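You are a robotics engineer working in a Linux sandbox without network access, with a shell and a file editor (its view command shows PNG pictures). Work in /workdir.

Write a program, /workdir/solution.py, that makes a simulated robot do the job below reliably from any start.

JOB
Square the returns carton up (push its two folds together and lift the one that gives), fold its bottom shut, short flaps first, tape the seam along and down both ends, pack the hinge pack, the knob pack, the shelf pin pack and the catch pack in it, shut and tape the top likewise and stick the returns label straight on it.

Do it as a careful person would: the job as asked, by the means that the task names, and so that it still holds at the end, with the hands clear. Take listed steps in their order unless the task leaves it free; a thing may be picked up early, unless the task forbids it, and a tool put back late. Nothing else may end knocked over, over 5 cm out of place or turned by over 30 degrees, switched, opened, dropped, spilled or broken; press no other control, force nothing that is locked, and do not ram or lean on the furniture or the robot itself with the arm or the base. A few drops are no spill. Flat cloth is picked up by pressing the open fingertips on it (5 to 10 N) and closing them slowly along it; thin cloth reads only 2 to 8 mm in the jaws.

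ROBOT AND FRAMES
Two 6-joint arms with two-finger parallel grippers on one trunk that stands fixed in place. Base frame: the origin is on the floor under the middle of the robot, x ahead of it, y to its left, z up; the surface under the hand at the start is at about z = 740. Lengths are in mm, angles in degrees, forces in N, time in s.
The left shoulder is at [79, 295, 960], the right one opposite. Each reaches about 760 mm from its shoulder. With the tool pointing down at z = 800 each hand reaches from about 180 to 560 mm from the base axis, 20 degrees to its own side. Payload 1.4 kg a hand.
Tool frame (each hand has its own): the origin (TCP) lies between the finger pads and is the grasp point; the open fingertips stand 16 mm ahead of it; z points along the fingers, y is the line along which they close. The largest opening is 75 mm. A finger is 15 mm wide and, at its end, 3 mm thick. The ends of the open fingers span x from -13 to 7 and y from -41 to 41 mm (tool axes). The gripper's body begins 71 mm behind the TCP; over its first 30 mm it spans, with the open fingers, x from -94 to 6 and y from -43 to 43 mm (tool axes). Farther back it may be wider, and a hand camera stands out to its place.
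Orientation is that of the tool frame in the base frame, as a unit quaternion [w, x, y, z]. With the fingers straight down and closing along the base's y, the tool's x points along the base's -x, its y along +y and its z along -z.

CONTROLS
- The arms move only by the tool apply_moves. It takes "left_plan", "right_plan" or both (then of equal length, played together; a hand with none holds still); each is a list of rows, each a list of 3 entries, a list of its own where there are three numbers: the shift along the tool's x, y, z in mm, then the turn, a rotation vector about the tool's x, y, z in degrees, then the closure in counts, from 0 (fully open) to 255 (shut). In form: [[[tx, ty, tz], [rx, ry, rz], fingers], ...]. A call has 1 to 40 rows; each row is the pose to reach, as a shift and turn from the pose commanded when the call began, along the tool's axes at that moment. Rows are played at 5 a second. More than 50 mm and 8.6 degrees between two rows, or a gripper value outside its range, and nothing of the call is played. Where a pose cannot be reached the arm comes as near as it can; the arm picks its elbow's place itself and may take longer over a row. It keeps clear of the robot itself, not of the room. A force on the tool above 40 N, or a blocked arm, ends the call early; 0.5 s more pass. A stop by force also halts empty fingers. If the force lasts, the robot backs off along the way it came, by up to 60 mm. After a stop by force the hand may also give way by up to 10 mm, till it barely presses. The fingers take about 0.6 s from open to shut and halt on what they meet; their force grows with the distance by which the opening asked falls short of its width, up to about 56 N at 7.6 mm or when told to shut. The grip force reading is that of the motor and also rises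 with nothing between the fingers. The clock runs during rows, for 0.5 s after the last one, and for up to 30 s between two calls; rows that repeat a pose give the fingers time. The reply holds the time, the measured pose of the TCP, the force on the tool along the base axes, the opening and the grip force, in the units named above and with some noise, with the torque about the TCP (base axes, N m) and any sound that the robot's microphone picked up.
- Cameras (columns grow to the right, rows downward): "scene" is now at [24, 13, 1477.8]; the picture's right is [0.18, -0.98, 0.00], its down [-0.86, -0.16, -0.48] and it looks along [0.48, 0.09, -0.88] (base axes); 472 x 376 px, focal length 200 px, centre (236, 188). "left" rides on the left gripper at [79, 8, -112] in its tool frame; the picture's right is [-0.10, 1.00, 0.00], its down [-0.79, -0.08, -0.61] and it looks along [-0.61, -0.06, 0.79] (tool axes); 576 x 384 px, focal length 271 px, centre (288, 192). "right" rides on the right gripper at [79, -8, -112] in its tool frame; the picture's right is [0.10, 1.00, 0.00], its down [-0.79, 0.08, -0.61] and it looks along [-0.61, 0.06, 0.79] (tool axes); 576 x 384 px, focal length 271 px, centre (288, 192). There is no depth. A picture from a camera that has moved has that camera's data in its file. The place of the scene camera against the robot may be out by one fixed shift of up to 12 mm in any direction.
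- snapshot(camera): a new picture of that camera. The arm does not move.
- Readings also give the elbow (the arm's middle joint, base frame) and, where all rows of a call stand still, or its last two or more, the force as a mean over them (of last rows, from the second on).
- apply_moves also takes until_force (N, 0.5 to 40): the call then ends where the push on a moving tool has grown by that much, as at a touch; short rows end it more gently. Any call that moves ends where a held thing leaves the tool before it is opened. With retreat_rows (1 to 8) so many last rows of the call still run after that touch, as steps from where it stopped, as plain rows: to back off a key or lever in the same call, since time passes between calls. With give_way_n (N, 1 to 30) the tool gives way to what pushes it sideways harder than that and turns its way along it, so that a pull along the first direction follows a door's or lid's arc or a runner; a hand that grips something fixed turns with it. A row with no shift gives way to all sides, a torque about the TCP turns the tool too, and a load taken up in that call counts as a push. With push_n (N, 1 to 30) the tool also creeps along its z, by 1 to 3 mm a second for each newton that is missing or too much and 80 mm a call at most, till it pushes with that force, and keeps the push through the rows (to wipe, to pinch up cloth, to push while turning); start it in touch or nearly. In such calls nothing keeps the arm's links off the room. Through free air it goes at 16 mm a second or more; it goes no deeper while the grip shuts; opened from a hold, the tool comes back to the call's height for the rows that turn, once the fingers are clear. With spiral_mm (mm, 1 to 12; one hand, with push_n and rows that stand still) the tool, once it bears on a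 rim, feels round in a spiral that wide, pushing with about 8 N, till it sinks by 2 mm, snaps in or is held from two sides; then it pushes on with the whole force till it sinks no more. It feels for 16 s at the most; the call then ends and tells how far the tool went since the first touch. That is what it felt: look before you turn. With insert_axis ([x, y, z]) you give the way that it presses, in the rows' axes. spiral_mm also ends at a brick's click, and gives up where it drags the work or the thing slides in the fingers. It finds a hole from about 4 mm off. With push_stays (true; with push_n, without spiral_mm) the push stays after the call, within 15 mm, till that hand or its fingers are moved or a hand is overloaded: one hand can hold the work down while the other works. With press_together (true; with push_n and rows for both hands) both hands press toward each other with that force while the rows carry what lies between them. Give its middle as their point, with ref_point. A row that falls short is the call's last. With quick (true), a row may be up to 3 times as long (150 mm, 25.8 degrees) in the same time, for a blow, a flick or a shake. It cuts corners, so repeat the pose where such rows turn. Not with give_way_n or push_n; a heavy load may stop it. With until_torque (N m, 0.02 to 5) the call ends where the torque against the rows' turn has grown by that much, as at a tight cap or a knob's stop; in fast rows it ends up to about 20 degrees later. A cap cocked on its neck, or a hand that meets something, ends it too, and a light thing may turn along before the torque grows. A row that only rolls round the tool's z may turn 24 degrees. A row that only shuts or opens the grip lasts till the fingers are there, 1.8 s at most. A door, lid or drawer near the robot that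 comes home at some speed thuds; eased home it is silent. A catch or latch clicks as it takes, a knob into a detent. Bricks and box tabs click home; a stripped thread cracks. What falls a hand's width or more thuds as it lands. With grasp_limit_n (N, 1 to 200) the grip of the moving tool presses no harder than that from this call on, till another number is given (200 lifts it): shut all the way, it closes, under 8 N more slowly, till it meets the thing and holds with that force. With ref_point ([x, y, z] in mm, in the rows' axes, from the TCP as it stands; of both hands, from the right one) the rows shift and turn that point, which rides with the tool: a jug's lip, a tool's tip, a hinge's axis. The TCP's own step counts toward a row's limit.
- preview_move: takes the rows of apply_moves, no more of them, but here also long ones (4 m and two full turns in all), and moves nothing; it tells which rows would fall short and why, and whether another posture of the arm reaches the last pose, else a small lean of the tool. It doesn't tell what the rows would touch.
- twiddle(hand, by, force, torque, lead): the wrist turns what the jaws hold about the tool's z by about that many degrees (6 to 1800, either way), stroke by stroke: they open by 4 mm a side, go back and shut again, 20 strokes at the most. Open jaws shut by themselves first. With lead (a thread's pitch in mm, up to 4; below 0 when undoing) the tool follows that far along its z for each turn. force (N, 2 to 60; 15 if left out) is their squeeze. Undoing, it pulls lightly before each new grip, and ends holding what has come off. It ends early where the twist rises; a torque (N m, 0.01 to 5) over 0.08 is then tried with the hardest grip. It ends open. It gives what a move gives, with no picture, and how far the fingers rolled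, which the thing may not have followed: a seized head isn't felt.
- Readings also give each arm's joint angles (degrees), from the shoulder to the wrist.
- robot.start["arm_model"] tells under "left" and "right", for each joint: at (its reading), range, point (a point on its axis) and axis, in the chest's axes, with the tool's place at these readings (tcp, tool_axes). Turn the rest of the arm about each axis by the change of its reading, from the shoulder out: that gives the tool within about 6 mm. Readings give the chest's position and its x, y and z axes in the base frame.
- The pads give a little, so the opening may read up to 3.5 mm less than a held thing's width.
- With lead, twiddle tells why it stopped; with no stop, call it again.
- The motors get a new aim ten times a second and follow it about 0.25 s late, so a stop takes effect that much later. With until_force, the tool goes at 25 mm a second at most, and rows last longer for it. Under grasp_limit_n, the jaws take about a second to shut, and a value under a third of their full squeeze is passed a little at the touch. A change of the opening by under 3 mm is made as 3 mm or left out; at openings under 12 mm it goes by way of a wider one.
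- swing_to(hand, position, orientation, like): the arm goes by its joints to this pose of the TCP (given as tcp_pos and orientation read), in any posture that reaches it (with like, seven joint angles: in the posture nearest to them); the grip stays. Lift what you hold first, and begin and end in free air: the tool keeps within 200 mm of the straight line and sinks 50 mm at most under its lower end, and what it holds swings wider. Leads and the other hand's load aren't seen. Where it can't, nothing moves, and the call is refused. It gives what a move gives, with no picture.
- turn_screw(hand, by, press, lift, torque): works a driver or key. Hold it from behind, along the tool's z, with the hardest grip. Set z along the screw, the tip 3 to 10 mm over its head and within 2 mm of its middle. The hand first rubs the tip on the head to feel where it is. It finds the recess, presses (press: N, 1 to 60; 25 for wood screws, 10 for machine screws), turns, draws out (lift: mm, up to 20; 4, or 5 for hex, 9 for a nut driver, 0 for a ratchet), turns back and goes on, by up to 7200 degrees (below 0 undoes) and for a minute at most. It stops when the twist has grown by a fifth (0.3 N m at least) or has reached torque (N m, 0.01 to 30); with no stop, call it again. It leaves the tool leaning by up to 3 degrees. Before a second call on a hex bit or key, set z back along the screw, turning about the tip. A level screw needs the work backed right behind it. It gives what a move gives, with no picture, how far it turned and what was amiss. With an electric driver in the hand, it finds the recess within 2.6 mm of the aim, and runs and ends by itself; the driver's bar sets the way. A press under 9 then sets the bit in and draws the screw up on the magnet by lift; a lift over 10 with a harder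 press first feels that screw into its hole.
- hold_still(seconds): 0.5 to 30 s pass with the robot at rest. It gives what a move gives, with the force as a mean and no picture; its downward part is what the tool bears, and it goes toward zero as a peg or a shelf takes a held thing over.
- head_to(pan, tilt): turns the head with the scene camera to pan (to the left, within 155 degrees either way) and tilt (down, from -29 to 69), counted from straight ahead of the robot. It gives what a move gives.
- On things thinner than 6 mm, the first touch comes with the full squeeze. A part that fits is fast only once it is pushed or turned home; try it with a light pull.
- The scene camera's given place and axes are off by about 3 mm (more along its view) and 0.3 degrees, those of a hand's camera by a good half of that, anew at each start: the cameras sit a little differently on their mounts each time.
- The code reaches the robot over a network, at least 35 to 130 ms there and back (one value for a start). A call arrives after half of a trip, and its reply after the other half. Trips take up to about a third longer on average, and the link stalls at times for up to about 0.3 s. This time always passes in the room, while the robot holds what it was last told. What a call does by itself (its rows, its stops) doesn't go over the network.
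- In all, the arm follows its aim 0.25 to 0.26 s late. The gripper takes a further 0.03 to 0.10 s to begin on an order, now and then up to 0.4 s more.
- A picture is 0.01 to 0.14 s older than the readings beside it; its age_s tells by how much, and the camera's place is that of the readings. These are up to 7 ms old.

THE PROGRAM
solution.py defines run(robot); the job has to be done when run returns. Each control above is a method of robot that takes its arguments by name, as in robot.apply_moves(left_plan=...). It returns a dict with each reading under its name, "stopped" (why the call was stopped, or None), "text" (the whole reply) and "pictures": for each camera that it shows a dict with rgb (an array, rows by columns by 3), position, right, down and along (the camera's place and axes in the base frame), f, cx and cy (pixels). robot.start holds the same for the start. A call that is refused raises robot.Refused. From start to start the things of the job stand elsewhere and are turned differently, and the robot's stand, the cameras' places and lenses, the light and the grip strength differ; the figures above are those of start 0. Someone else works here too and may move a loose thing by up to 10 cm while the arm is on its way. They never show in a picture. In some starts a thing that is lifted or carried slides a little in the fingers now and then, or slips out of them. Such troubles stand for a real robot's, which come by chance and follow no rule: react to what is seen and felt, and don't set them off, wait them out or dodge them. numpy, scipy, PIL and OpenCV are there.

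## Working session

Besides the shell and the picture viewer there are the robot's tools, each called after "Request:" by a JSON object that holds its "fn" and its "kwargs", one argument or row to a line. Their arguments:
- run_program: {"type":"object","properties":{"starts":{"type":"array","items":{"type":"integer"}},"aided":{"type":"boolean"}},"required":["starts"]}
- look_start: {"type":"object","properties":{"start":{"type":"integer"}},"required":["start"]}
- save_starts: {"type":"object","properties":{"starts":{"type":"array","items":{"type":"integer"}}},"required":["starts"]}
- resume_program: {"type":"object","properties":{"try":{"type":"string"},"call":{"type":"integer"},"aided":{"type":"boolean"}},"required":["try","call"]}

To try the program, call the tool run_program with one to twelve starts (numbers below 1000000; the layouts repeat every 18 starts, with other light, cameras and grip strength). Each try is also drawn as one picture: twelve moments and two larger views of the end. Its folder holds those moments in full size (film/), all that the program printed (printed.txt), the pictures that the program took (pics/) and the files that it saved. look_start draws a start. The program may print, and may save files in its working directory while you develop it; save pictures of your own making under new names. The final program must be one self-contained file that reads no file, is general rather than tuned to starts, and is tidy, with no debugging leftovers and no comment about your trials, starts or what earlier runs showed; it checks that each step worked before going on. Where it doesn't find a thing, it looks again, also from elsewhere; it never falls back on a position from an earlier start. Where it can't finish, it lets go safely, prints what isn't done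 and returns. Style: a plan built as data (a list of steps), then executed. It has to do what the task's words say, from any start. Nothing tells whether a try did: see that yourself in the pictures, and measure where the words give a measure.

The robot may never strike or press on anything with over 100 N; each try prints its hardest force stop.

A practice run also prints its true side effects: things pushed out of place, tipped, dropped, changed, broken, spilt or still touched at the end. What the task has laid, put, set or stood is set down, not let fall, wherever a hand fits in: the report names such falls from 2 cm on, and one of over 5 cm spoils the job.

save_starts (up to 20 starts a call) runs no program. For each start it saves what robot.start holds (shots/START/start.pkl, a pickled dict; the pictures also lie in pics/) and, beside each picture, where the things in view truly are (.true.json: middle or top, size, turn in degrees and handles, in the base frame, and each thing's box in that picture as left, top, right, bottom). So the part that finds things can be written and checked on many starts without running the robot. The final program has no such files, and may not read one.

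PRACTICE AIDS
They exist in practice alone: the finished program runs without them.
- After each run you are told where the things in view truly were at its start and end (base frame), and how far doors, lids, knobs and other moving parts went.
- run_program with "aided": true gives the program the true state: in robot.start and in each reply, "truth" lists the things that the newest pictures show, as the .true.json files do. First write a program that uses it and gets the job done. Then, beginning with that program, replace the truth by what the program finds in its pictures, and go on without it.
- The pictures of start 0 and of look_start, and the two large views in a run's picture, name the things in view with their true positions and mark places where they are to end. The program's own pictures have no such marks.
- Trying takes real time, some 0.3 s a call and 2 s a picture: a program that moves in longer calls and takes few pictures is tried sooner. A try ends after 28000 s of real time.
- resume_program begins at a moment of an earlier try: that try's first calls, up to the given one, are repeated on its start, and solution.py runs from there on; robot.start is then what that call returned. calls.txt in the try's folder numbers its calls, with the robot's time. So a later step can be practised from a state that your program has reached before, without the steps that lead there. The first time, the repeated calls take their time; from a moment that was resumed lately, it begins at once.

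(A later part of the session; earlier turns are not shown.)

Request:
{"fn": "run_program", "kwargs": {
  "starts": [68,75,97,98,99,101,105,106],
  "aided": true
}}

```text
start 68: the program ran to its end; ended at 1048 s after 410 calls; force stops 1, the hardest at 40 N; side effects: none; picture: runs/133_start68/film.png
truly, at the start (base frame, mm): returns carton middle [373.0, -15.0, 742.0], turned -86.0 degrees; hinge pack middle [339.0, 206.0, 760.0], turned -103.0 degrees; returns carton inside top [326.0, -18.0, 823.0], turned -86.0 degrees; knob pack middle [315.0, 393.0, 759.0], turned 15.0 degrees; shelf pin pack middle [447.0, 179.0, 755.0], turned -89.0 degrees; catch pack middle [496.0, 285.0, 757.0], turned -33.0 degrees; returns label middle [565.0, 155.0, 815.0], turned -82.0 degrees; returns carton front bottom flap middle [279.0, -21.0, 742.0], turned to 0.0 degrees (shut 90.0, open 0.0); returns carton left bottom flap middle [281.0, 9.0, 748.0], turned to 0.0 degrees (shut 90.0, open 0.0); returns carton left wall middle [371.0, 15.0, 748.0], turned to 2.0 degrees (shut 90.0, open 0.0); returns carton back bottom flap middle [290.0, -181.0, 751.0], turned to 0.0 degrees (shut 90.0, open 0.0); returns carton back wall middle [384.0, -175.0, 751.0], turned to 178.0 degrees (shut 90.0, open 0.0); returns carton left top flap middle [461.0, 21.0, 748.0], turned to 0.0 degrees (shut 90.0, open 0.0); returns carton front top flap middle [467.0, -9.0, 742.0], turned to 0.0 degrees (shut 90.0, open 0.0); returns carton back top flap middle [477.0, -168.0, 751.0], turned to 0.0 degrees (shut 90.0, open 0.0); label feeder middle [591.0, 159.0, 777.0], turned -82.0 degrees
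truly, at the end (base frame, mm): returns carton middle [397.0, -81.0, 742.0], turned -98.0 degrees; returns carton inside top [351.0, -74.0, 823.0], turned -98.0 degrees; shelf pin pack middle [447.0, 179.0, 755.0], turned -89.0 degrees; catch pack middle [496.0, 285.0, 757.0], turned -33.0 degrees; returns label middle [565.0, 155.0, 815.0], turned -82.0 degrees
truly, parts that move: returns carton front bottom flap turns from 90 (shut) to 0 (open) degrees: 0 at the start, 0 to 1.1 on the way, 1 at the end; returns carton left bottom flap turns from 90 (shut) to 0 (open) degrees: 0 at the start, 0 to 0 on the way, -0 at the end; returns carton left wall turns from 90 (shut) to 0 (open) degrees: 2 at the start, 2 to 95.6 on the way, 34.5 at the end; returns carton back bottom flap turns from 90 (shut) to 0 (open) degrees: 0 at the start, 0 to 0.1 on the way, 0.1 at the end; returns carton back wall turns from 90 (shut) to 0 (open) degrees: 178 at the start, 84.4 to 178 on the way, 145.5 at the end; returns carton left top flap turns from 90 (shut) to 0 (open) degrees: 0 at the start, 0 to 0 on the way, 0 at the end; returns carton front top flap turns from 90 (shut) to 0 (open) degrees: 0 at the start, 0 to 0.6 on the way, 0.5 at the end; returns carton back top flap turns from 90 (shut) to 0 (open) degrees: 0 at the start, 0 to 0 on the way, 0 at the end

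start 75: the program ran to its end; ended at 1259 s after 737 calls; force stops 0; side effects: none; picture: runs/133_start75/film.png
truly, at the start (base frame, mm): returns carton middle [341.0, -226.0, 742.0], turned -96.0 degrees; hinge pack middle [286.0, -1.0, 760.0], turned -114.0 degrees; returns carton inside top [294.0, -221.0, 823.0], turned -96.0 degrees; knob pack middle [285.0, 108.0, 759.0], turned -19.0 degrees; shelf pin pack middle [421.0, -38.0, 755.0], turned 47.0 degrees; catch pack middle [370.0, 232.0, 757.0], turned 30.0 degrees; returns label middle [526.0, 141.0, 815.0], turned -126.0 degrees; returns carton left wall middle [344.0, -196.0, 748.0], turned to 2.0 degrees (shut 90.0, open 0.0); returns carton left bottom flap middle [255.0, -187.0, 748.0], turned to 0.0 degrees (shut 90.0, open 0.0); returns carton front bottom flap middle [248.0, -217.0, 742.0], turned to 0.0 degrees (shut 90.0, open 0.0); returns carton left top flap middle [434.0, -205.0, 748.0], turned to 0.0 degrees (shut 90.0, open 0.0); returns carton front top flap middle [434.0, -236.0, 742.0], turned to 0.0 degrees (shut 90.0, open 0.0); returns carton back wall middle [325.0, -385.0, 751.0], turned to 178.0 degrees (shut 90.0, open 0.0); returns carton back bottom flap middle [232.0, -376.0, 751.0], turned to 0.0 degrees (shut 90.0, open 0.0); returns carton back top flap middle [418.0, -395.0, 751.0], turned to 0.0 degrees (shut 90.0, open 0.0); carton leaflet middle [633.0, -207.0, 873.0], turned -91.0 degrees
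truly, at the end (base frame, mm): returns carton middle [481.0, -165.0, 795.0], turned -90.0 degrees; returns label middle [355.0, -165.0, 850.0], turned 179.0 degrees
truly, parts that move: returns carton left wall turns from 90 (shut) to 0 (open) degrees: 2 at the start, 2 to 135 on the way, 89.6 at the end; returns carton left bottom flap turns from 90 (shut) to 0 (open) degrees: 0 at the start, 0 to 133.7 on the way, 89.7 at the end; returns carton front bottom flap turns from 90 (shut) to 0 (open) degrees: 0 at the start, -12.5 to 90.3 on the way, 90 at the end; returns carton left top flap turns from 90 (shut) to 0 (open) degrees: 0 at the start, -0.5 to 135.7 on the way, 89.9 at the end; returns carton front top flap turns from 90 (shut) to 0 (open) degrees: 0 at the start, -18 to 90.3 on the way, 90.2 at the end; returns carton back wall turns from 90 (shut) to 0 (open) degrees: 178 at the start, 45 to 178 on the way, 90.4 at the end; returns carton back bottom flap turns from 90 (shut) to 0 (open) degrees: 0 at the start, -21.2 to 90.3 on the way, 90 at the end; returns carton back top flap turns from 90 (shut) to 0 (open) degrees: 0 at the start, -0.4 to 90.3 on the way, 90.2 at the end

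start 97: the program ran to its end; ended at 1587 s after 914 calls; force stops 0; side effects: none; picture: runs/133_start97/film.png
truly, at the start (base frame, mm): returns carton middle [357.0, -193.0, 742.0], turned -95.0 degrees; hinge pack middle [256.0, 36.0, 760.0], turned 85.0 degrees; returns carton inside top [310.0, -189.0, 823.0], turned -95.0 degrees; knob pack middle [262.0, 186.0, 759.0], turned -84.0 degrees; shelf pin pack middle [434.0, 249.0, 755.0], turned 84.0 degrees; catch pack middle [383.0, 123.0, 757.0], turned -157.0 degrees; returns label middle [527.0, 82.0, 815.0], turned -116.0 degrees; returns carton left wall middle [359.0, -163.0, 748.0], turned to 2.0 degrees (shut 90.0, open 0.0); returns carton left bottom flap middle [269.0, -155.0, 748.0], turned to 0.0 degrees (shut 90.0, open 0.0); returns carton front bottom flap middle [263.0, -185.0, 742.0], turned to 0.0 degrees (shut 90.0, open 0.0); returns carton left top flap middle [449.0, -170.0, 748.0], turned to 0.0 degrees (shut 90.0, open 0.0); returns carton front top flap middle [450.0, -200.0, 742.0], turned to 0.0 degrees (shut 90.0, open 0.0); returns carton back wall middle [344.0, -352.0, 751.0], turned to 178.0 degrees (shut 90.0, open 0.0); returns carton back bottom flap middle [250.0, -344.0, 751.0], turned to 0.0 degrees (shut 90.0, open 0.0); returns carton back top flap middle [437.0, -360.0, 751.0], turned to 0.0 degrees (shut 90.0, open 0.0); label feeder middle [551.0, 70.0, 777.0], turned -116.0 degrees
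truly, at the end (base frame, mm): returns carton middle [515.0, -157.0, 795.0], turned -88.0 degrees; returns label middle [389.0, -162.0, 850.0], turned -178.0 degrees
truly, parts that move: returns carton left wall turns from 90 (shut) to 0 (open) degrees: 2 at the start, 2 to 135 on the way, 89.7 at the end; returns carton left bottom flap turns from 90 (shut) to 0 (open) degrees: 0 at the start, -2 to 148.7 on the way, 89.8 at the end; returns carton front bottom flap turns from 90 (shut) to 0 (open) degrees: 0 at the start, -8.7 to 90.3 on the way, 90.1 at the end; returns carton left top flap turns from 90 (shut) to 0 (open) degrees: 0 at the start, -0.1 to 135.7 on the way, 90 at the end; returns carton front top flap turns from 90 (shut) to 0 (open) degrees: 0 at the start, -17.4 to 90.3 on the way, 90.2 at the end; returns carton back wall turns from 90 (shut) to 0 (open) degrees: 178 at the start, 45 to 178 on the way, 90.3 at the end; returns carton back bottom flap turns from 90 (shut) to 0 (open) degrees: 0 at the start, -20 to 90.3 on the way, 90 at the end; returns carton back top flap turns from 90 (shut) to 0 (open) degrees: 0 at the start, -2.5 to 90.3 on the way, 90.3 at the end

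start 98: the program ran to its end; ended at 1270 s after 749 calls; force stops 0; side effects: none; picture: runs/133_start98/film.png
truly, at the start (base frame, mm): returns carton middle [499.0, -26.0, 742.0], turned -104.0 degrees; hinge pack middle [352.0, 154.0, 760.0], turned -86.0 degrees; returns carton inside top [453.0, -15.0, 823.0], turned -104.0 degrees; knob pack middle [311.0, 334.0, 759.0], turned 44.0 degrees; shelf pin pack middle [476.0, 231.0, 755.0], turned -55.0 degrees; catch pack middle [451.0, 329.0, 757.0], turned -164.0 degrees; returns label middle [612.0, 173.0, 815.0], turned -81.0 degrees; returns carton back bottom flap middle [370.0, -159.0, 751.0], turned to 0.0 degrees (shut 90.0, open 0.0); returns carton front bottom flap middle [408.0, -4.0, 742.0], turned to 0.0 degrees (shut 90.0, open 0.0); returns carton left bottom flap middle [419.0, 24.0, 748.0], turned to 0.0 degrees (shut 90.0, open 0.0); returns carton back wall middle [461.0, -182.0, 751.0], turned to 178.0 degrees (shut 90.0, open 0.0); returns carton left wall middle [506.0, 3.0, 748.0], turned to 2.0 degrees (shut 90.0, open 0.0); returns carton back top flap middle [552.0, -204.0, 751.0], turned to 0.0 degrees (shut 90.0, open 0.0); returns carton front top flap middle [590.0, -49.0, 742.0], turned to 0.0 degrees (shut 90.0, open 0.0); returns carton left top flap middle [593.0, -19.0, 748.0], turned to 0.0 degrees (shut 90.0, open 0.0); red tape gun middle [482.0, -421.0, 769.0], turned 19.0 degrees
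truly, at the end (base frame, mm): returns carton middle [536.0, -154.0, 795.0], turned -85.0 degrees; returns label middle [410.0, -161.0, 850.0], turned -176.0 degrees
truly, parts that move: returns carton back bottom flap turns from 90 (shut) to 0 (open) degrees: 0 at the start, -16 to 90.3 on the way, 90 at the end; returns carton front bottom flap turns from 90 (shut) to 0 (open) degrees: 0 at the start, -6.6 to 90.3 on the way, 90 at the end; returns carton left bottom flap turns from 90 (shut) to 0 (open) degrees: 0 at the start, 0 to 142.2 on the way, 89.8 at the end; returns carton back wall turns from 90 (shut) to 0 (open) degrees: 178 at the start, 45 to 178 on the way, 90.2 at the end; returns carton left wall turns from 90 (shut) to 0 (open) degrees: 2 at the start, 2 to 135 on the way, 89.8 at the end; returns carton back top flap turns from 90 (shut) to 0 (open) degrees: 0 at the start, 0 to 90.3 on the way, 90.3 at the end; returns carton front top flap turns from 90 (shut) to 0 (open) degrees: 0 at the start, -12.7 to 90.3 on the way, 90.2 at the end; returns carton left top flap turns from 90 (shut) to 0 (open) degrees: 0 at the start, -0.3 to 135.7 on the way, 90 at the end

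start 99: the program ran to its end; ended at 1491 s after 911 calls; force stops 0; side effects: none; picture: runs/133_start99/film.png
truly, at the start (base frame, mm): returns carton middle [368.0, -105.0, 742.0], turned -84.0 degrees; hinge pack middle [299.0, 176.0, 760.0], turned 33.0 degrees; returns carton inside top [321.0, -110.0, 823.0], turned -84.0 degrees; knob pack middle [405.0, 278.0, 759.0], turned -152.0 degrees; shelf pin pack middle [564.0, -10.0, 755.0], turned -14.0 degrees; catch pack middle [417.0, 178.0, 757.0], turned 150.0 degrees; returns label middle [510.0, 120.0, 815.0], turned -90.0 degrees; returns carton left bottom flap middle [275.0, -85.0, 748.0], turned to 0.0 degrees (shut 90.0, open 0.0); returns carton left wall middle [365.0, -76.0, 748.0], turned to 2.0 degrees (shut 90.0, open 0.0); returns carton front bottom flap middle [275.0, -115.0, 742.0], turned to 0.0 degrees (shut 90.0, open 0.0); returns carton left top flap middle [454.0, -66.0, 748.0], turned to 0.0 degrees (shut 90.0, open 0.0); returns carton back bottom flap middle [291.0, -274.0, 751.0], turned to 0.0 degrees (shut 90.0, open 0.0); returns carton back wall middle [385.0, -264.0, 751.0], turned to 178.0 degrees (shut 90.0, open 0.0); returns carton front top flap middle [461.0, -96.0, 742.0], turned to 0.0 degrees (shut 90.0, open 0.0); label feeder middle [536.0, 120.0, 777.0], turned -90.0 degrees; returns carton back top flap middle [478.0, -255.0, 751.0], turned to 0.0 degrees (shut 90.0, open 0.0)
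truly, at the end (base frame, mm): returns carton middle [527.0, -167.0, 795.0], turned -83.0 degrees; returns label middle [403.0, -182.0, 850.0], turned -172.0 degrees
truly, parts that move: returns carton left bottom flap turns from 90 (shut) to 0 (open) degrees: 0 at the start, -2.5 to 147.1 on the way, 89.8 at the end; returns carton left wall turns from 90 (shut) to 0 (open) degrees: 2 at the start, 2 to 135 on the way, 89.7 at the end; returns carton front bottom flap turns from 90 (shut) to 0 (open) degrees: 0 at the start, -6.9 to 90.3 on the way, 90.1 at the end; returns carton left top flap turns from 90 (shut) to 0 (open) degrees: 0 at the start, -0.1 to 135.7 on the way, 89.9 at the end; returns carton back bottom flap turns from 90 (shut) to 0 (open) degrees: 0 at the start, -12.6 to 90.3 on the way, 90 at the end; returns carton back wall turns from 90 (shut) to 0 (open) degrees: 178 at the start, 45 to 178 on the way, 90.3 at the end; returns carton front top flap turns from 90 (shut) to 0 (open) degrees: 0 at the start, -17.1 to 90.3 on the way, 90.2 at the end; returns carton back top flap turns from 90 (shut) to 0 (open) degrees: 0 at the start, 0 to 90.3 on the way, 90.2 at the end

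start 101: the program ran to its end; ended at 1157 s after 511 calls; force stops 0; side effects: none; picture: runs/133_start101/film.png
truly, at the start (base frame, mm): returns carton middle [361.0, -55.0, 742.0], turned -93.0 degrees; hinge pack middle [291.0, 230.0, 760.0], turned -175.0 degrees; returns carton inside top [314.0, -52.0, 823.0], turned -93.0 degrees; knob pack middle [292.0, 341.0, 759.0], turned -166.0 degrees; shelf pin pack middle [344.0, 143.0, 755.0], turned -167.0 degrees; catch pack middle [419.0, 300.0, 757.0], turned 14.0 degrees; returns label middle [549.0, 181.0, 815.0], turned -72.0 degrees; returns carton left bottom flap middle [273.0, -20.0, 748.0], turned to 0.0 degrees (shut 90.0, open 0.0); returns carton front bottom flap middle [267.0, -50.0, 742.0], turned to 0.0 degrees (shut 90.0, open 0.0); returns carton left wall middle [362.0, -25.0, 748.0], turned to 2.0 degrees (shut 90.0, open 0.0); returns carton back bottom flap middle [258.0, -209.0, 751.0], turned to 0.0 degrees (shut 90.0, open 0.0); returns carton left top flap middle [452.0, -30.0, 748.0], turned to 0.0 degrees (shut 90.0, open 0.0); returns carton back wall middle [352.0, -215.0, 751.0], turned to 178.0 degrees (shut 90.0, open 0.0); returns carton front top flap middle [454.0, -60.0, 742.0], turned to 0.0 degrees (shut 90.0, open 0.0); label feeder middle [574.0, 189.0, 777.0], turned -72.0 degrees; returns carton back top flap middle [445.0, -220.0, 751.0], turned to 0.0 degrees (shut 90.0, open 0.0)
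truly, at the end (base frame, mm): returns carton middle [424.0, -466.0, 874.0], turned -74.0 degrees; returns carton left bottom flap middle [484.0, -375.0, 923.0], turned to 89.8 degrees (shut 90.0, open 0.0); returns carton front bottom flap middle [464.0, -454.0, 927.0], turned to 90.1 degrees (shut 90.0, open 0.0)
truly, parts that move: returns carton left bottom flap turns from 90 (shut) to 0 (open) degrees: 0 at the start, 0 to 127.3 on the way, 89.8 at the end; returns carton front bottom flap turns from 90 (shut) to 0 (open) degrees: 0 at the start, -5 to 90.3 on the way, 90.1 at the end; returns carton left wall turns from 90 (shut) to 0 (open) degrees: 2 at the start, 2 to 135 on the way, 89.9 at the end; returns carton back bottom flap turns from 90 (shut) to 0 (open) degrees: 0 at the start, -15.3 to 90.3 on the way, 90.1 at the end; returns carton left top flap turns from 90 (shut) to 0 (open) degrees: 0 at the start, 0 to 0.1 on the way, 0.1 at the end; returns carton back wall turns from 90 (shut) to 0 (open) degrees: 178 at the start, 45 to 178 on the way, 90.1 at the end; returns carton front top flap turns from 90 (shut) to 0 (open) degrees: 0 at the start, -2.6 to 2.2 on the way, 1.6 at the end; returns carton back top flap turns from 90 (shut) to 0 (open) degrees: 0 at the start, -0.5 to 16 on the way, 3.9 at the end

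start 105: the program ran to its end; ended at 1216 s after 733 calls; force stops 0; side effects: none; picture: runs/133_start105/film.png
truly, at the start (base frame, mm): returns carton middle [496.0, -129.0, 742.0], turned -101.0 degrees; hinge pack middle [296.0, 250.0, 760.0], turned -82.0 degrees; returns carton inside top [449.0, -120.0, 823.0], turned -101.0 degrees; knob pack middle [375.0, 69.0, 759.0], turned 63.0 degrees; shelf pin pack middle [488.0, 250.0, 755.0], turned -133.0 degrees; catch pack middle [470.0, 131.0, 757.0], turned -22.0 degrees; returns label middle [623.0, 95.0, 815.0], turned -93.0 degrees; returns carton front bottom flap middle [404.0, -111.0, 742.0], turned to 0.0 degrees (shut 90.0, open 0.0); returns carton left bottom flap middle [413.0, -82.0, 748.0], turned to 0.0 degrees (shut 90.0, open 0.0); returns carton back bottom flap middle [372.0, -267.0, 751.0], turned to 0.0 degrees (shut 90.0, open 0.0); returns carton left wall middle [502.0, -100.0, 748.0], turned to 2.0 degrees (shut 90.0, open 0.0); returns carton back wall middle [464.0, -286.0, 751.0], turned to 178.0 degrees (shut 90.0, open 0.0); returns carton left top flap middle [590.0, -118.0, 748.0], turned to 0.0 degrees (shut 90.0, open 0.0); returns carton front top flap middle [588.0, -148.0, 742.0], turned to 0.0 degrees (shut 90.0, open 0.0); label feeder middle [649.0, 94.0, 777.0], turned -93.0 degrees; returns carton back top flap middle [556.0, -305.0, 751.0], turned to 0.0 degrees (shut 90.0, open 0.0)
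truly, at the end (base frame, mm): returns carton middle [529.0, -163.0, 795.0], turned -85.0 degrees; returns label middle [408.0, -171.0, 850.0], turned -174.0 degrees
truly, parts that move: returns carton front bottom flap turns from 90 (shut) to 0 (open) degrees: 0 at the start, -6.8 to 90.3 on the way, 90 at the end; returns carton left bottom flap turns from 90 (shut) to 0 (open) degrees: 0 at the start, 0 to 127.4 on the way, 89.8 at the end; returns carton back bottom flap turns from 90 (shut) to 0 (open) degrees: 0 at the start, -15.5 to 90.3 on the way, 90 at the end; returns carton left wall turns from 90 (shut) to 0 (open) degrees: 2 at the start, 2 to 135 on the way, 89.6 at the end; returns carton back wall turns from 90 (shut) to 0 (open) degrees: 178 at the start, 45 to 178 on the way, 90.4 at the end; returns carton left top flap turns from 90 (shut) to 0 (open) degrees: 0 at the start, 0 to 135.7 on the way, 90 at the end; returns carton front top flap turns from 90 (shut) to 0 (open) degrees: 0 at the start, -12.8 to 90.3 on the way, 90.2 at the end; returns carton back top flap turns from 90 (shut) to 0 (open) degrees: 0 at the start, -0.4 to 90.3 on the way, 90.3 at the end

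start 106: the program ran to its end; ended at 1347 s after 777 calls; force stops 0; side effects: none; picture: runs/133_start106/film.png
truly, at the start (base frame, mm): returns carton middle [315.0, -151.0, 742.0], turned -85.0 degrees; hinge pack middle [273.0, 34.0, 760.0], turned -104.0 degrees; returns carton inside top [268.0, -155.0, 823.0], turned -85.0 degrees; knob pack middle [232.0, 146.0, 759.0], turned 123.0 degrees; shelf pin pack middle [317.0, 260.0, 755.0], turned 162.0 degrees; catch pack middle [385.0, 91.0, 757.0], turned -91.0 degrees; returns label middle [479.0, 83.0, 815.0], turned -97.0 degrees; returns carton left wall middle [313.0, -121.0, 748.0], turned to 2.0 degrees (shut 90.0, open 0.0); returns carton back wall middle [329.0, -310.0, 751.0], turned to 178.0 degrees (shut 90.0, open 0.0); returns carton front top flap middle [409.0, -143.0, 742.0], turned to 0.0 degrees (shut 90.0, open 0.0); returns carton left top flap middle [403.0, -113.0, 748.0], turned to 0.0 degrees (shut 90.0, open 0.0); returns carton back top flap middle [422.0, -302.0, 751.0], turned to 0.0 degrees (shut 90.0, open 0.0); returns carton left bottom flap middle [223.0, -128.0, 748.0], turned to 0.0 degrees (shut 90.0, open 0.0); returns carton back bottom flap middle [235.0, -318.0, 751.0], turned to 0.0 degrees (shut 90.0, open 0.0); label feeder middle [505.0, 79.0, 777.0], turned -97.0 degrees; carton leaflet middle [725.0, -199.0, 873.0], turned -96.0 degrees
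truly, at the end (base frame, mm): returns carton middle [516.0, -162.0, 795.0], turned -84.0 degrees; returns label middle [393.0, -174.0, 850.0], turned -173.0 degrees
truly, parts that move: returns carton left wall turns from 90 (shut) to 0 (open) degrees: 2 at the start, 2 to 135 on the way, 89.7 at the end; returns carton back wall turns from 90 (shut) to 0 (open) degrees: 178 at the start, 45 to 178 on the way, 90.3 at the end; returns carton front top flap turns from 90 (shut) to 0 (open) degrees: 0 at the start, -5.6 to 90.3 on the way, 90.2 at the end; returns carton left top flap turns from 90 (shut) to 0 (open) degrees: 0 at the start, -0.1 to 133.8 on the way, 90 at the end; returns carton back top flap turns from 90 (shut) to 0 (open) degrees: 0 at the start, -0.7 to 90.3 on the way, 90.3 at the end; returns carton left bottom flap turns from 90 (shut) to 0 (open) degrees: 0 at the start, -2.4 to 152.8 on the way, 89.8 at the end; returns carton back bottom flap turns from 90 (shut) to 0 (open) degrees: 0 at the start, -20.1 to 90.3 on the way, 90 at the end; returns carton front bottom flap turns from 90 (shut) to 0 (open) degrees: 0 at the start, -11.6 to 90.3 on the way, 90 at the end
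```

```bash
cd /workdir; ./sm 8 170
```

```text
## 133_start101
  (crease_long@ 191) look 211 slr 0.78 tape g 473 -330 1025 y-116 ERR 1 -2 -2|47 -78 -43 tilt88 moved 6 2
  255 roll true -121 -24 57 t89 | fk -99 -20 60 t90 | aim -126 0 36 F -3 2 -5 c 25 -6 -1
  257 roll true -119 -23 60 t90 | fk -97 -17 61 t90 | aim -126 7 28 F 6 -3 -2 c 25 -6 -1
  tape the bottom: the tape gun is stuck
  look 274 s 0.72 carton 453 -150 875 y-87 [1 84 83 41 50] moved 27 0
  (recovered@ 274) look 294 slr 0.78 tape g 469 -360 1028 y-103 ERR 2 -1 -3|58 -74 -56 tilt89 moved 8 1
  302 roll true 111 1 76 t0 | fk 116 -2 71 t1 | aim 128 -0 71 F -1 0 -7 c -2 -1 -2
  halt 333 ['right hand out of reach, approached as far as the arm can: row 3 (row 3: the arm would meet the other arm; short by 7.0 mm and 1.0 degrees)']
  tape the bottom: a move was cut short: stopped in row 10 (right hand): the held thing left the tool; the commanded pose is now the measured one
  look 357 s 0.38 carton 468 -155 876 y-79 [7 85 85 95 86] moved 9 7
  look 358 s 0.71 carton 468 -398 875 y-102 [1 85 84 109 105] moved 249 16
  tape the bottom: the carton had to be looked for
  look 366 s 0.78 tape g 535 -173 789 y122 moved 379 155
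  (recovered@ 366) CLOSER 1 move the tape gun
  look 369 sr 0.74 tape g 536 -173 789 y121 ERR 0 1 -0|60 -68 -17 tilt90 moved 1 1
  tape the bottom: the right hand has missed the tape gun
  (recovered@ 378) CLOSER 1 move the tape gun
  look 381 sr 0.73 tape g 535 -173 789 y121 ERR -0 1 -0|60 -68 -17 tilt90 moved 0 0
  tape the bottom: the right hand has missed the tape gun
  (recovered@ 390) CLOSER 1 move the tape gun
  look 393 sr 0.29 tape g 535 -173 789 y121 ERR -0 2 -0|60 -68 -16 tilt90 moved 1 0
  tape the bottom: the right hand has missed the tape gun
  (recovered@ 453) tape the bottom: the tape gun does not lie where it should
  (free_hands@ 509) END 509 1154 NOT DONE tape the bottom
## 133_start105
  (park_gun@ 51) look 65 slr 0.62 carton 428 -211 746 y-100 [88 0 0 0 0] ERR 0 -3 1|-1 0 -1 [0 0 0 0 0] moved 4 2
  (shift 134@ 223) look 243 slr 0.76 tape g 442 -329 1026 y-108 ERR 2 -2 -4|51 -77 -48 tilt88 moved 3 2
  (stow knob pack@ 414) slip 8 1 gap 44.1/18
  (crease_long@ 590) look 610 slr 0.76 tape g 463 -375 946 y-112 ERR 1 -0 -3|48 -78 -43 tilt88 moved 5 1
  (aside@ 731) END 731 1213 done
## 133_start106
  (park_gun@ 51) look 57 slr 0.61 carton 323 -233 746 y-86 [88 0 0 0 0] ERR 1 -0 0|-1 -0 -0 [0 0 0 0 0] moved 4 1
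  (crease_long@ 218) look 238 slr 0.77 tape g 448 -358 1030 y-128 ERR 0 -1 -3|43 -80 -42 tilt88 moved 4 1
  (inspect_tape@ 303) look 332 s 0.77 carton 473 -184 821 y-91 [3 90 90 90 90] moved 64 4
  (stow knob pack@ 420) pack the shelf pin pack: the left hand has missed the shelf pin pack
  (recovered@ 435) look 438 sl 0.75 shelf  343 338 755 y-22 ERR 1 -1 0|0 0 -1 moved 85 3
  pack the shelf pin pack: the shelf pin pack has moved
  (stow shelf pin pack@ 484) DRAG catch pack 385 87 758 -> 349 67 758
  (crease_long@ 629) look 649 slr 0.77 tape g 451 -377 946 y-109 ERR 0 0 -1|58 -73 -53 tilt89 moved 4 1
  (take_label@ 730) look 734 slr 0.60 carton 433 -174 796 y-84 [0 90 90 90 90] ERR -1 -1 1|0 0 -0 [0 0 0 -0 -0] moved 2 0
  (aside@ 775) END 775 1344 done
## 133_start68
  (slide@ 65) square the carton up: a move was cut short: stopped in row 4 (left hand): the force on the tool passed its limit at 40 N (the readings are from after the stop); the comma
  look 94 s 0.71 carton 377 -150 785 y-99 [57 0 0 0 0] moved 65 5
  (slide@ 104) look 122 slr 0.73 carton 376 -148 789 y-99 [55 0 0 0 0] ERR 0 -1 -1|-1 0 0 [0 0 0 -0 0] moved 77 0
  square the carton up: the carton has not stayed square
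  (slide@ 139) look 157 slr 0.73 carton 376 -147 789 y-98 [55 0 0 0 0] ERR 0 -1 -1|-1 0 0 [0 0 0 -0 0] moved 79 1
  square the carton up: the carton has not stayed square
  (slide@ 174) look 192 slr 0.73 carton 378 -145 789 y-99 [55 0 0 0 0] ERR 1 -1 -2|-1 0 0 [0 0 0 -0 0] moved 77 0
  square the carton up: the carton has not stayed square
  (free_hands@ 408) END 408 1045 NOT DONE square the carton up
## 133_start75
  (make_room@ 69) look 89 slr 0.62 carton 379 -266 746 y-96 [88 0 0 0 0] ERR 0 -2 1|-1 0 -0 [0 0 0 0 0] moved 1 0
  look 102 slr 0.61 carton 384 -260 746 y-96 [88 0 0 0 0] ERR 1 1 1|-1 0 -1 [0 0 0 0 0] moved 3 0
  (crease_long@ 236) look 256 slr 0.76 tape g 401 -405 1028 y-96 ERR 1 -0 -3|68 -67 -64 tilt90 moved 5 2
  (crease_long@ 584) look 604 slr 0.77 tape g 385 -367 949 y-120 ERR 0 -0 -4|43 -82 -49 tilt89 moved 6 1
  630 roll true -41 -4 66 t62 | fk -44 -6 70 t63 | aim -58 -2 63 F 4 -2 5 c -5 -3 -1
  (aside@ 735) END 735 1256 done
## 133_start97
  (crease_long@ 204) look 225 slr 0.80 tape g 460 -361 1027 y-118 ERR 1 -1 -1|55 -73 -47 tilt89 moved 4 2
  (tape@ 281) tape the bottom: there is no tape on the left end
  (recovered@ 302) look 322 slr 0.79 tape g 454 -372 1027 y-114 ERR 0 -1 -3|74 -62 -69 tilt90 moved 3 1
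  (turn_over@ 439) pack the hinge pack: a move was cut short: stopped in row 7 (right hand): the held thing left the tool; the commanded pose is now the measured one
  look 458 s 0.77 hinge  254 41 760 y85 ERR -0 1 0|0 0 1 moved 59 0
  (recovered@ 458) pack the hinge pack: a move was cut short: stopped in row 8 (right hand): the held thing left the tool; the commanded pose is now the measured one
  look 496 s 0.74 hinge  382 -19 760 y132 ERR -0 1 0|0 0 -3 moved 57 3
  (stow knob pack@ 553) look 591 sr 0.62 shelf  362 -283 764 y-88 ERR -1 -1 2|0 0 1 moved 5 0
  look 596 s 0.55 shelf  208 -686 780 y-77 ERR -155 -404 18|0 0 13 moved 429 11
  look 599 rs 0.53 shelf  210 -722 780 y-22 ERR -153 -440 18|0 0 67 moved 461 66
  look 602 rrs 0.51 shelf  290 -703 762 y-161 ERR -73 -421 0|0 0 -72 moved 423 73
  look 604 rrrs 0.52 shelf  372 -685 762 y3 ERR 9 -403 0|0 0 -87 moved 398 91
  look 630 lllllrrrrrs 0.53 shelf  303 -680 780 y-100 moved 398 12
  (crease_long@ 766) look 786 slr 0.77 tape g 440 -366 948 y-60 ERR -0 0 -2|92 -54 -88 tilt92 moved 9 4
  (aside@ 912) END 912 1584 done
## 133_start98
  (crease_long@ 192) look 212 slr 0.77 tape g 473 -326 1025 y-103 ERR 1 -1 -1|48 -78 -41 tilt88 moved 6 2
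  254 roll true -125 -17 5 t70 | fk -121 0 5 t71 | aim -126 -0 3 F -14 2 -5 c 4 1 -1
  (stow knob pack@ 400) pack the shelf pin pack: the left hand has missed the shelf pin pack
  (recovered@ 415) look 418 sl 0.74 shelf  405 234 755 y-52 ERR -1 -0 0|0 0 1 moved 66 2
  pack the shelf pin pack: the shelf pin pack has moved
  (crease_long@ 601) look 621 slr 0.77 tape g 466 -363 946 y-104 ERR 0 -1 -1|48 -79 -43 tilt89 moved 4 1
  (aside@ 747) END 747 1267 done
## 133_start99
  (shift 134@ 249) tape the bottom: a move was cut short: stopped in row 6 (right hand): the held thing left the tool; the commanded pose is now the measured one
  look 267 s 0.79 tape g 349 -664 769 y21 moved 58 1
  (recovered@ 267) look 287 slr 0.79 tape g 473 -340 1027 y-88 ERR 1 0 -1|70 -61 -50 tilt89 moved 6 2
  look 307 sr 0.81 tape g 427 -224 1086 y-57 ERR 0 -0 1|95 -39 -79 tilt91 moved 9 1
  slip 8 1 gap 21.8/54
  (stow hinge pack@ 438) look 442 sl 0.79 knob p 469 259 759 y29 ERR -0 -2 0|0 0 -0 moved 65 3
  pack the knob pack: the knob pack has moved
  (stow knob pack@ 488) DRAG shelf pin pack 565 -10 755 -> 532 -35 755
  (crease_long@ 672) look 692 slr 0.78 tape g 460 -354 945 y-119 ERR 0 -1 -1|47 -78 -45 tilt88 moved 5 1
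  halt 737 ['right hand out of reach, approached as far as the arm can: row 2 (row 2: the arm would meet the other arm; short by 8.0 mm and 3.0 degrees)']
  743 roll true -118 -18 62 t90 | fk -97 -22 64 t91 | aim -126 0 36 F 5 -3 -2 c 22 -1 -0
  745 roll true -118 -14 61 t91 | fk -96 -18 63 t92 | aim -126 6 28 F 4 -4 -1 c 22 -1 -0
  tape the top: the tape gun is stuck
  slip 13 3 gap 21.8/54
  look 762 s 0.75 carton 443 -169 795 y-85 [0 84 90 71 87] moved 21 3
  (recovered@ 762) look 774 sl 0.60 carton 444 -171 794 y-84 [-0 81 90 71 90] ERR 0 -1 -1|0 0 -1 [0 0 0 -19 0] moved 2 0
  look 782 slr 0.79 tape g 470 -377 949 y-106 ERR 1 -1 -0|58 -73 -52 tilt89 moved 6 1
  TEXT 829 ['heard: rip, snap, rip']
  (take_label@ 864) look 868 slr 0.61 carton 442 -177 796 y-82 [1 90 90 90 90] ERR -3 -1 1|0 0 0 [1 0 0 -0 -0] moved 6 1
  (aside@ 909) END 909 1488 done
```

```bash
cd /workdir; sed -n '/look 211/,/look 381/p' runs/133_start101/log.txt | grep -v "heard: rip" | cut -c1-210
```

```text
   look 211 slr 0.78 tape g 473 -330 1025 y-116 ERR 1 -2 -2|47 -78 -43 tilt88 moved 6 2
      slip 5 1 gap 21.8/52
   213 roll true 139 -5 16 t2 | fk 140 -3 13 t3 | aim 140 0 14 F 1 3 -3 c -3 1 -1
   215 roll true 124 -3 17 t3 | fk 126 -2 13 t4 | aim 126 2 15 F 7 -2 -6 c -3 1 -1
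   217 roll true 125 3 41 t3 | fk 127 2 37 t4 | aim 126 4 38 F 5 0 -8 c -3 1 -1
   219 roll true 115 0 77 t0 | fk 117 2 73 t1 | aim 128 2 71 F -0 1 -6 c -3 1 -1
   221 roll true 97 -1 76 t2 | fk 97 0 72 t2 | aim 100 1 70 F 2 -1 -4 c -3 1 -1
   223 roll true 93 -1 68 t2 | fk 93 2 69 t3 | aim 94 1 66 F 0 0 4 c -3 1 -1
   225 roll true 46 -2 68 t3 | fk 45 2 69 t3 | aim 41 -1 66 F 1 -1 3 c -3 1 -1
      slip 0 0 gap 21.8/52
   231 roll true -8 -1 66 t29 | fk -9 2 69 t30 | aim -10 0 64 F 2 -0 4 c -3 -2 -1
   233 roll true -38 -6 66 t61 | fk -42 -4 68 t63 | aim -51 -2 63 F 4 -2 3 c -3 -2 -1
   235 roll true -47 -2 65 t60 | fk -51 -1 69 t61 | aim -56 1 63 F 5 -3 4 c -3 -2 -1
   237 roll true -76 -0 65 t84 | fk -82 0 68 t86 | aim -86 2 63 F 6 -2 5 c -3 -2 -1
   239 roll true -101 -0 64 t84 | fk -107 2 69 t86 | aim -108 2 63 F 6 -3 4 c -3 -2 -1
   241 roll true -106 -0 65 t84 | fk -112 1 67 t84 | aim -112 0 66 F 2 -1 -2 c -3 -2 -1
   243 roll true -136 -3 63 t82 | fk -142 -0 65 t83 | aim -141 -0 66 F 7 -3 -2 c -3 -2 -1
   245 roll true -134 -4 38 t83 | fk -139 -1 39 t84 | aim -139 0 36 F 0 -0 -2 c -3 -2 -1
      slip 0 0 gap 21.8/52
[250] r p=432 190 957 e=0 -1 -0|-0 0 -0 F=2 13 -5 g=22/52 q=67 67 58 -31 155 -85
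    STOP 250 ['right hand out of reach, approached as far as the arm can: row 4 (row 4: the arm would meet the other arm; short by 10.0 mm and 2.0 degrees)']
   255 roll true -121 -24 57 t89 | fk -99 -20 60 t90 | aim -126 0 36 F -3 2 -5 c 25 -6 -1
   257 roll true -119 -23 60 t90 | fk -97 -17 61 t90 | aim -126 7 28 F 6 -3 -2 c 25 -6 -1
tape the bottom: the tape gun is stuck
    TEXT 262 ['heard: snap']
    anchor right -68 -13 68 -> -10 1 -3 False
   look 267 sr 0.76 tape g 350 -662 831 y21 ERR -1 0 -3|-1 3 -0 tilt3 moved 6 3
      slip 6 3 gap 21.8/52
   look 274 s 0.72 carton 453 -150 875 y-87 [1 84 83 41 50] moved 27 0
== recovered at call 274, clock 488, real 834, cpu 69
   look 278 sr 0.79 tape g 345 -662 769 y21 ERR 1 1 0|0 0 -0 moved 4 0
   look 283 sr 0.78 tape g 343 -665 822 y20 ERR -0 0 -1|-0 0 -1 moved 3 0
      slip 3 0 gap 21.8/52
   look 286 sl 0.63 carton 454 -151 873 y-87 [1 84 79 34 56] ERR 2 -3 -1|0 0 2 [1 0 -11 -56 -34] moved 2 0
   look 291 sl 0.68 carton 461 -150 875 y-86 [2 82 76 93 91] ERR -2 -2 2|0 0 2 [2 0 -14 3 1] moved 7 1
   look 294 slr 0.78 tape g 469 -360 1028 y-103 ERR 2 -1 -3|58 -74 -56 tilt89 moved 8 1
      slip 7 1 gap 21.8/52
   296 roll true 138 4 16 t2 | fk 139 -2 11 t3 | aim 140 -0 14 F -0 2 -5 c -2 -1 -2
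   298 roll true 124 4 20 t3 | fk 129 0 16 t4 | aim 126 1 16 F 8 3 -5 c -2 -1 -2
   300 roll true 124 5 41 t3 | fk 128 2 37 t4 | aim 126 1 38 F 6 0 -8 c -2 -1 -2
   302 roll true 111 1 76 t0 | fk 116 -2 71 t1 | aim 128 -0 71 F -1 0 -7 c -2 -1 -2
   304 roll true 93 2 75 t1 | fk 96 -1 71 t2 | aim 100 1 70 F 1 1 -3 c -2 -1 -2
   306 roll true 91 2 68 t2 | fk 93 3 69 t3 | aim 95 1 66 F 0 -1 4 c -2 -1 -2
   308 roll true 45 -2 68 t3 | fk 47 2 69 t4 | aim 42 -1 66 F 2 -1 4 c -2 -1 -2
      slip 0 0 gap 21.8/52
   314 roll true -7 3 66 t29 | fk -7 3 71 t31 | aim -10 -0 64 F 3 -1 5 c -2 -6 -1
   316 roll true -40 -8 66 t62 | fk -44 -7 70 t63 | aim -52 -2 63 F 4 -1 4 c -2 -6 -1
   318 roll true -47 -5 65 t61 | fk -49 -2 70 t62 | aim -57 3 63 F 3 -3 3 c -2 -6 -1
   320 roll true -78 -2 64 t84 | fk -83 1 69 t86 | aim -87 4 63 F 0 0 5 c -2 -6 -1
   322 roll true -102 2 66 t85 | fk -108 4 69 t86 | aim -109 4 63 F 5 -2 4 c -2 -6 -1
   324 roll true -108 -3 65 t83 | fk -113 2 67 t84 | aim -112 1 66 F 6 -2 -1 c -2 -6 -1
   326 roll true -136 -5 64 t82 | fk -141 1 67 t83 | aim -140 -0 66 F 6 -3 -3 c -2 -6 -1
   328 roll true -134 -6 37 t84 | fk -140 0 38 t85 | aim -139 -1 35 F 3 -1 -2 c -2 -6 -1
      slip 0 0 gap 21.8/51
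    halt 333 ['right hand out of reach, approached as far as the arm can: row 3 (row 3: the arm would meet the other arm; short by 7.0 mm and 1.0 degrees)']
[334] r p=435 161 957 e=0 -4 -1|-1 0 -1 F=2 7 -6 g=22/52 q=66 62 69 -37 155 -86
    STOP 334 ['right hand out of reach, approached as far as the arm can: row 1 (row 1: the arm would meet the other arm; short by 27.0 mm and 7.0 degrees)']
[334] r p=435 161 957 e=0 -4 -1|-1 0 -1 F=2 7 -6 g=22/52 q=66 62 69 -37 155 -86
    STOP 334 ['right hand out of reach, approached as far as the arm can: row 1 (row 1: the arm would meet the other arm; short by 27.0 mm and 7.0 degrees)']
   339 roll true -117 -24 53 t88 | fk -105 -16 57 t89 | aim -126 -0 36 F -2 1 -5 c 15 -5 -1
   341 roll true -117 -18 51 t88 | fk -103 -12 53 t89 | aim -126 6 28 F 4 -2 -2 c 17 -6 -1
   343 roll true -118 -15 42 t88 | fk -102 -8 45 t89 | aim -126 12 19 F 5 -3 -2 c 19 -6 -1
   345 roll true -116 -9 19 t82 | fk -99 -2 23 t83 | aim -126 18 -3 F -4 2 -7 c 21 -5 -1
   347 roll true -115 -7 3 t75 | fk -95 0 7 t76 | aim -126 19 -21 F -4 4 -6 c 24 -5 -1
[348] r p=435 117 1080 e=0 0 0|0 -0 -0 F=-1 -1 -1 g=0/38 q=63 37 78 -22 153 -45
    STOP 348 stopped in row 10 (right hand): the held thing left the tool; the commanded pose is now the measured one
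tape the bottom: a move was cut short: stopped in row 10 (right hand): the held thing left the tool; the commanded pose is now the measured one
    anchor left -3 3 -5 -> -2 -0 -3 False
    anchor right 2 -2 6 -> 1 -2 2 False
   look 357 s 0.38 carton 468 -155 876 y-79 [7 85 85 95 86] moved 9 7
   look 358 s 0.71 carton 468 -398 875 y-102 [1 85 84 109 105] moved 249 16
tape the bottom: the carton had to be looked for
   look 365 s 0.71 carton 468 -399 875 y-102 [1 86 84 112 105] moved 0 0
   look 366 s 0.78 tape g 535 -173 789 y122 moved 379 155
== recovered at call 366, clock 616, real 1085, cpu 92
  CLOSER 1 move the tape gun
  grip r move the tape gun: cost 303 room 9 9 9 9 27 27 27 27 29 clear 3 3 4 14 44 49 49 49 44
   look 369 sr 0.74 tape g 536 -173 789 y121 ERR 0 1 -0|60 -68 -17 tilt90 moved 1 1
tape the bottom: the right hand has missed the tape gun
   look 378 s 0.70 carton 478 -402 876 y-100 [1 87 86 114 106] moved 11 2
== recovered at call 378, clock 649, real 1122, cpu 95
  CLOSER 1 move the tape gun
  grip r move the tape gun: cost 305 room 12 12 12 12 26 26 26 26 22 clear 2 2 2 5 32 35 45 49 36
   look 381 sr 0.73 tape g 535 -173 789 y121 ERR -0 1 -0|60 -68 -17 tilt90 moved 0 0
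```

```bash
cd /workdir; sed -n '/ 72[0-9] roll/,/look 762/p' runs/133_start99/log.txt | cut -c1-210; echo; sed -n '/ 25[0-9] roll/,/recovered at/p' runs/133_start97/log.txt | head -32| cut -c1-170
```

```text
   720 roll true -103 2 63 t84 | fk -108 1 69 t86 | aim -109 2 63 F 6 -2 6 c -4 -1 -0
   722 roll true -107 2 63 t84 | fk -112 1 67 t85 | aim -112 1 66 F 3 -1 -2 c -4 -1 -0
   724 roll true -136 2 66 t84 | fk -143 0 66 t84 | aim -141 0 66 F 4 -1 -3 c -4 -1 -0
   726 roll true -133 3 39 t85 | fk -138 -0 40 t85 | aim -139 0 36 F 5 -3 -2 c -4 -1 -0
      slip 0 0 gap 21.8/54
    TEXT 731 ['heard: rip']
   732 roll true -127 3 28 t83 | fk -128 4 30 t84 | aim -126 -0 36 F -12 3 -7 c -1 -0 -0
   734 roll true -126 0 23 t78 | fk -128 3 25 t78 | aim -126 -3 24 F -12 2 -6 c -1 -0 -0
    TEXT 735 ['heard: rip']
   736 roll true -127 -3 2 t69 | fk -129 -1 3 t70 | aim -126 -5 5 F -11 1 -6 c -1 0 -0
    halt 737 ['right hand out of reach, approached as far as the arm can: row 2 (row 2: the arm would meet the other arm; short by 8.0 mm and 3.0 degrees)']
[738] r p=421 143 893 e=0 -1 -0|-0 0 -0 F=1 7 -5 g=22/54 q=69 61 80 -46 162 -64
    STOP 738 ['right hand out of reach, approached as far as the arm can: row 1 (row 1: the arm would meet the other arm; short by 11.0 mm and 3.0 degrees)']
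[738] r p=421 143 893 e=0 -1 -0|-0 0 -0 F=1 7 -5 g=22/54 q=69 61 80 -46 162 -64
    STOP 738 ['right hand out of reach, approached as far as the arm can: row 1 (row 1: the arm would meet the other arm; short by 11.0 mm and 3.0 degrees)']
   743 roll true -118 -18 62 t90 | fk -97 -22 64 t91 | aim -126 0 36 F 5 -3 -2 c 22 -1 -0
   745 roll true -118 -14 61 t91 | fk -96 -18 63 t92 | aim -126 6 28 F 4 -4 -1 c 22 -1 -0
tape the top: the tape gun is stuck
    TEXT 747 ['heard: snap']
    anchor right -67 -9 83 -> -11 2 -4 False
   look 755 sr 0.80 tape g 354 -661 839 y21 ERR -0 0 -2|1 -2 -0 tilt3 moved 15 3
      slip 13 3 gap 21.8/54
   look 762 s 0.75 carton 443 -169 795 y-85 [0 84 90 71 87] moved 21 3

   251 roll true -104 0 63 t84 | fk -109 1 69 t86 | aim -109 1 63 F 5 -1 5 c -4 -2 1
   253 roll true -107 0 63 t84 | fk -111 0 67 t85 | aim -112 1 66 F 1 1 -4 c -3 -2 0
   255 roll true -137 1 62 t82 | fk -142 1 63 t83 | aim -141 0 66 F 5 -2 -3 c -3 -2 0
   257 roll true -136 0 37 t83 | fk -141 -0 38 t84 | aim -139 -0 38 F -1 1 -2 c -3 -2 0
      slip 0 0 gap 21.8/52
    TEXT 262 ['heard: rip']
   263 roll true -126 -9 31 t84 | fk -123 -1 32 t85 | aim -126 -0 36 F -9 2 -6 c 5 -2 0
   265 roll true -127 -10 25 t79 | fk -120 0 26 t79 | aim -126 1 22 F -8 1 -5 c 8 -3 0
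    TEXT 266 ['heard: rip']
   267 roll true -126 -8 5 t71 | fk -120 0 5 t71 | aim -126 1 2 F -10 1 -6 c 8 -3 0
   269 roll true -127 -10 1 t70 | fk -119 -3 4 t71 | aim -126 1 1 F -1 -0 -6 c 8 -3 0
    TEXT 273 ['heard: snap']
   look 277 sr 0.81 tape g 347 -661 835 y20 ERR -0 1 -1|0 -1 -0 tilt1 moved 6 2
      slip 4 2 gap 21.8/52
== tape at call 281, clock 498, real 848, cpu 63
   look 284 s 0.78 carton 435 -165 875 y-85 [1 90 90 73 72] moved 8 1
tape the bottom: there is no tape on the left end
   look 302 s 0.78 carton 435 -165 875 y-85 [1 90 90 74 72] moved 1 0
== recovered at call 302, clock 541, real 890, cpu 64
```

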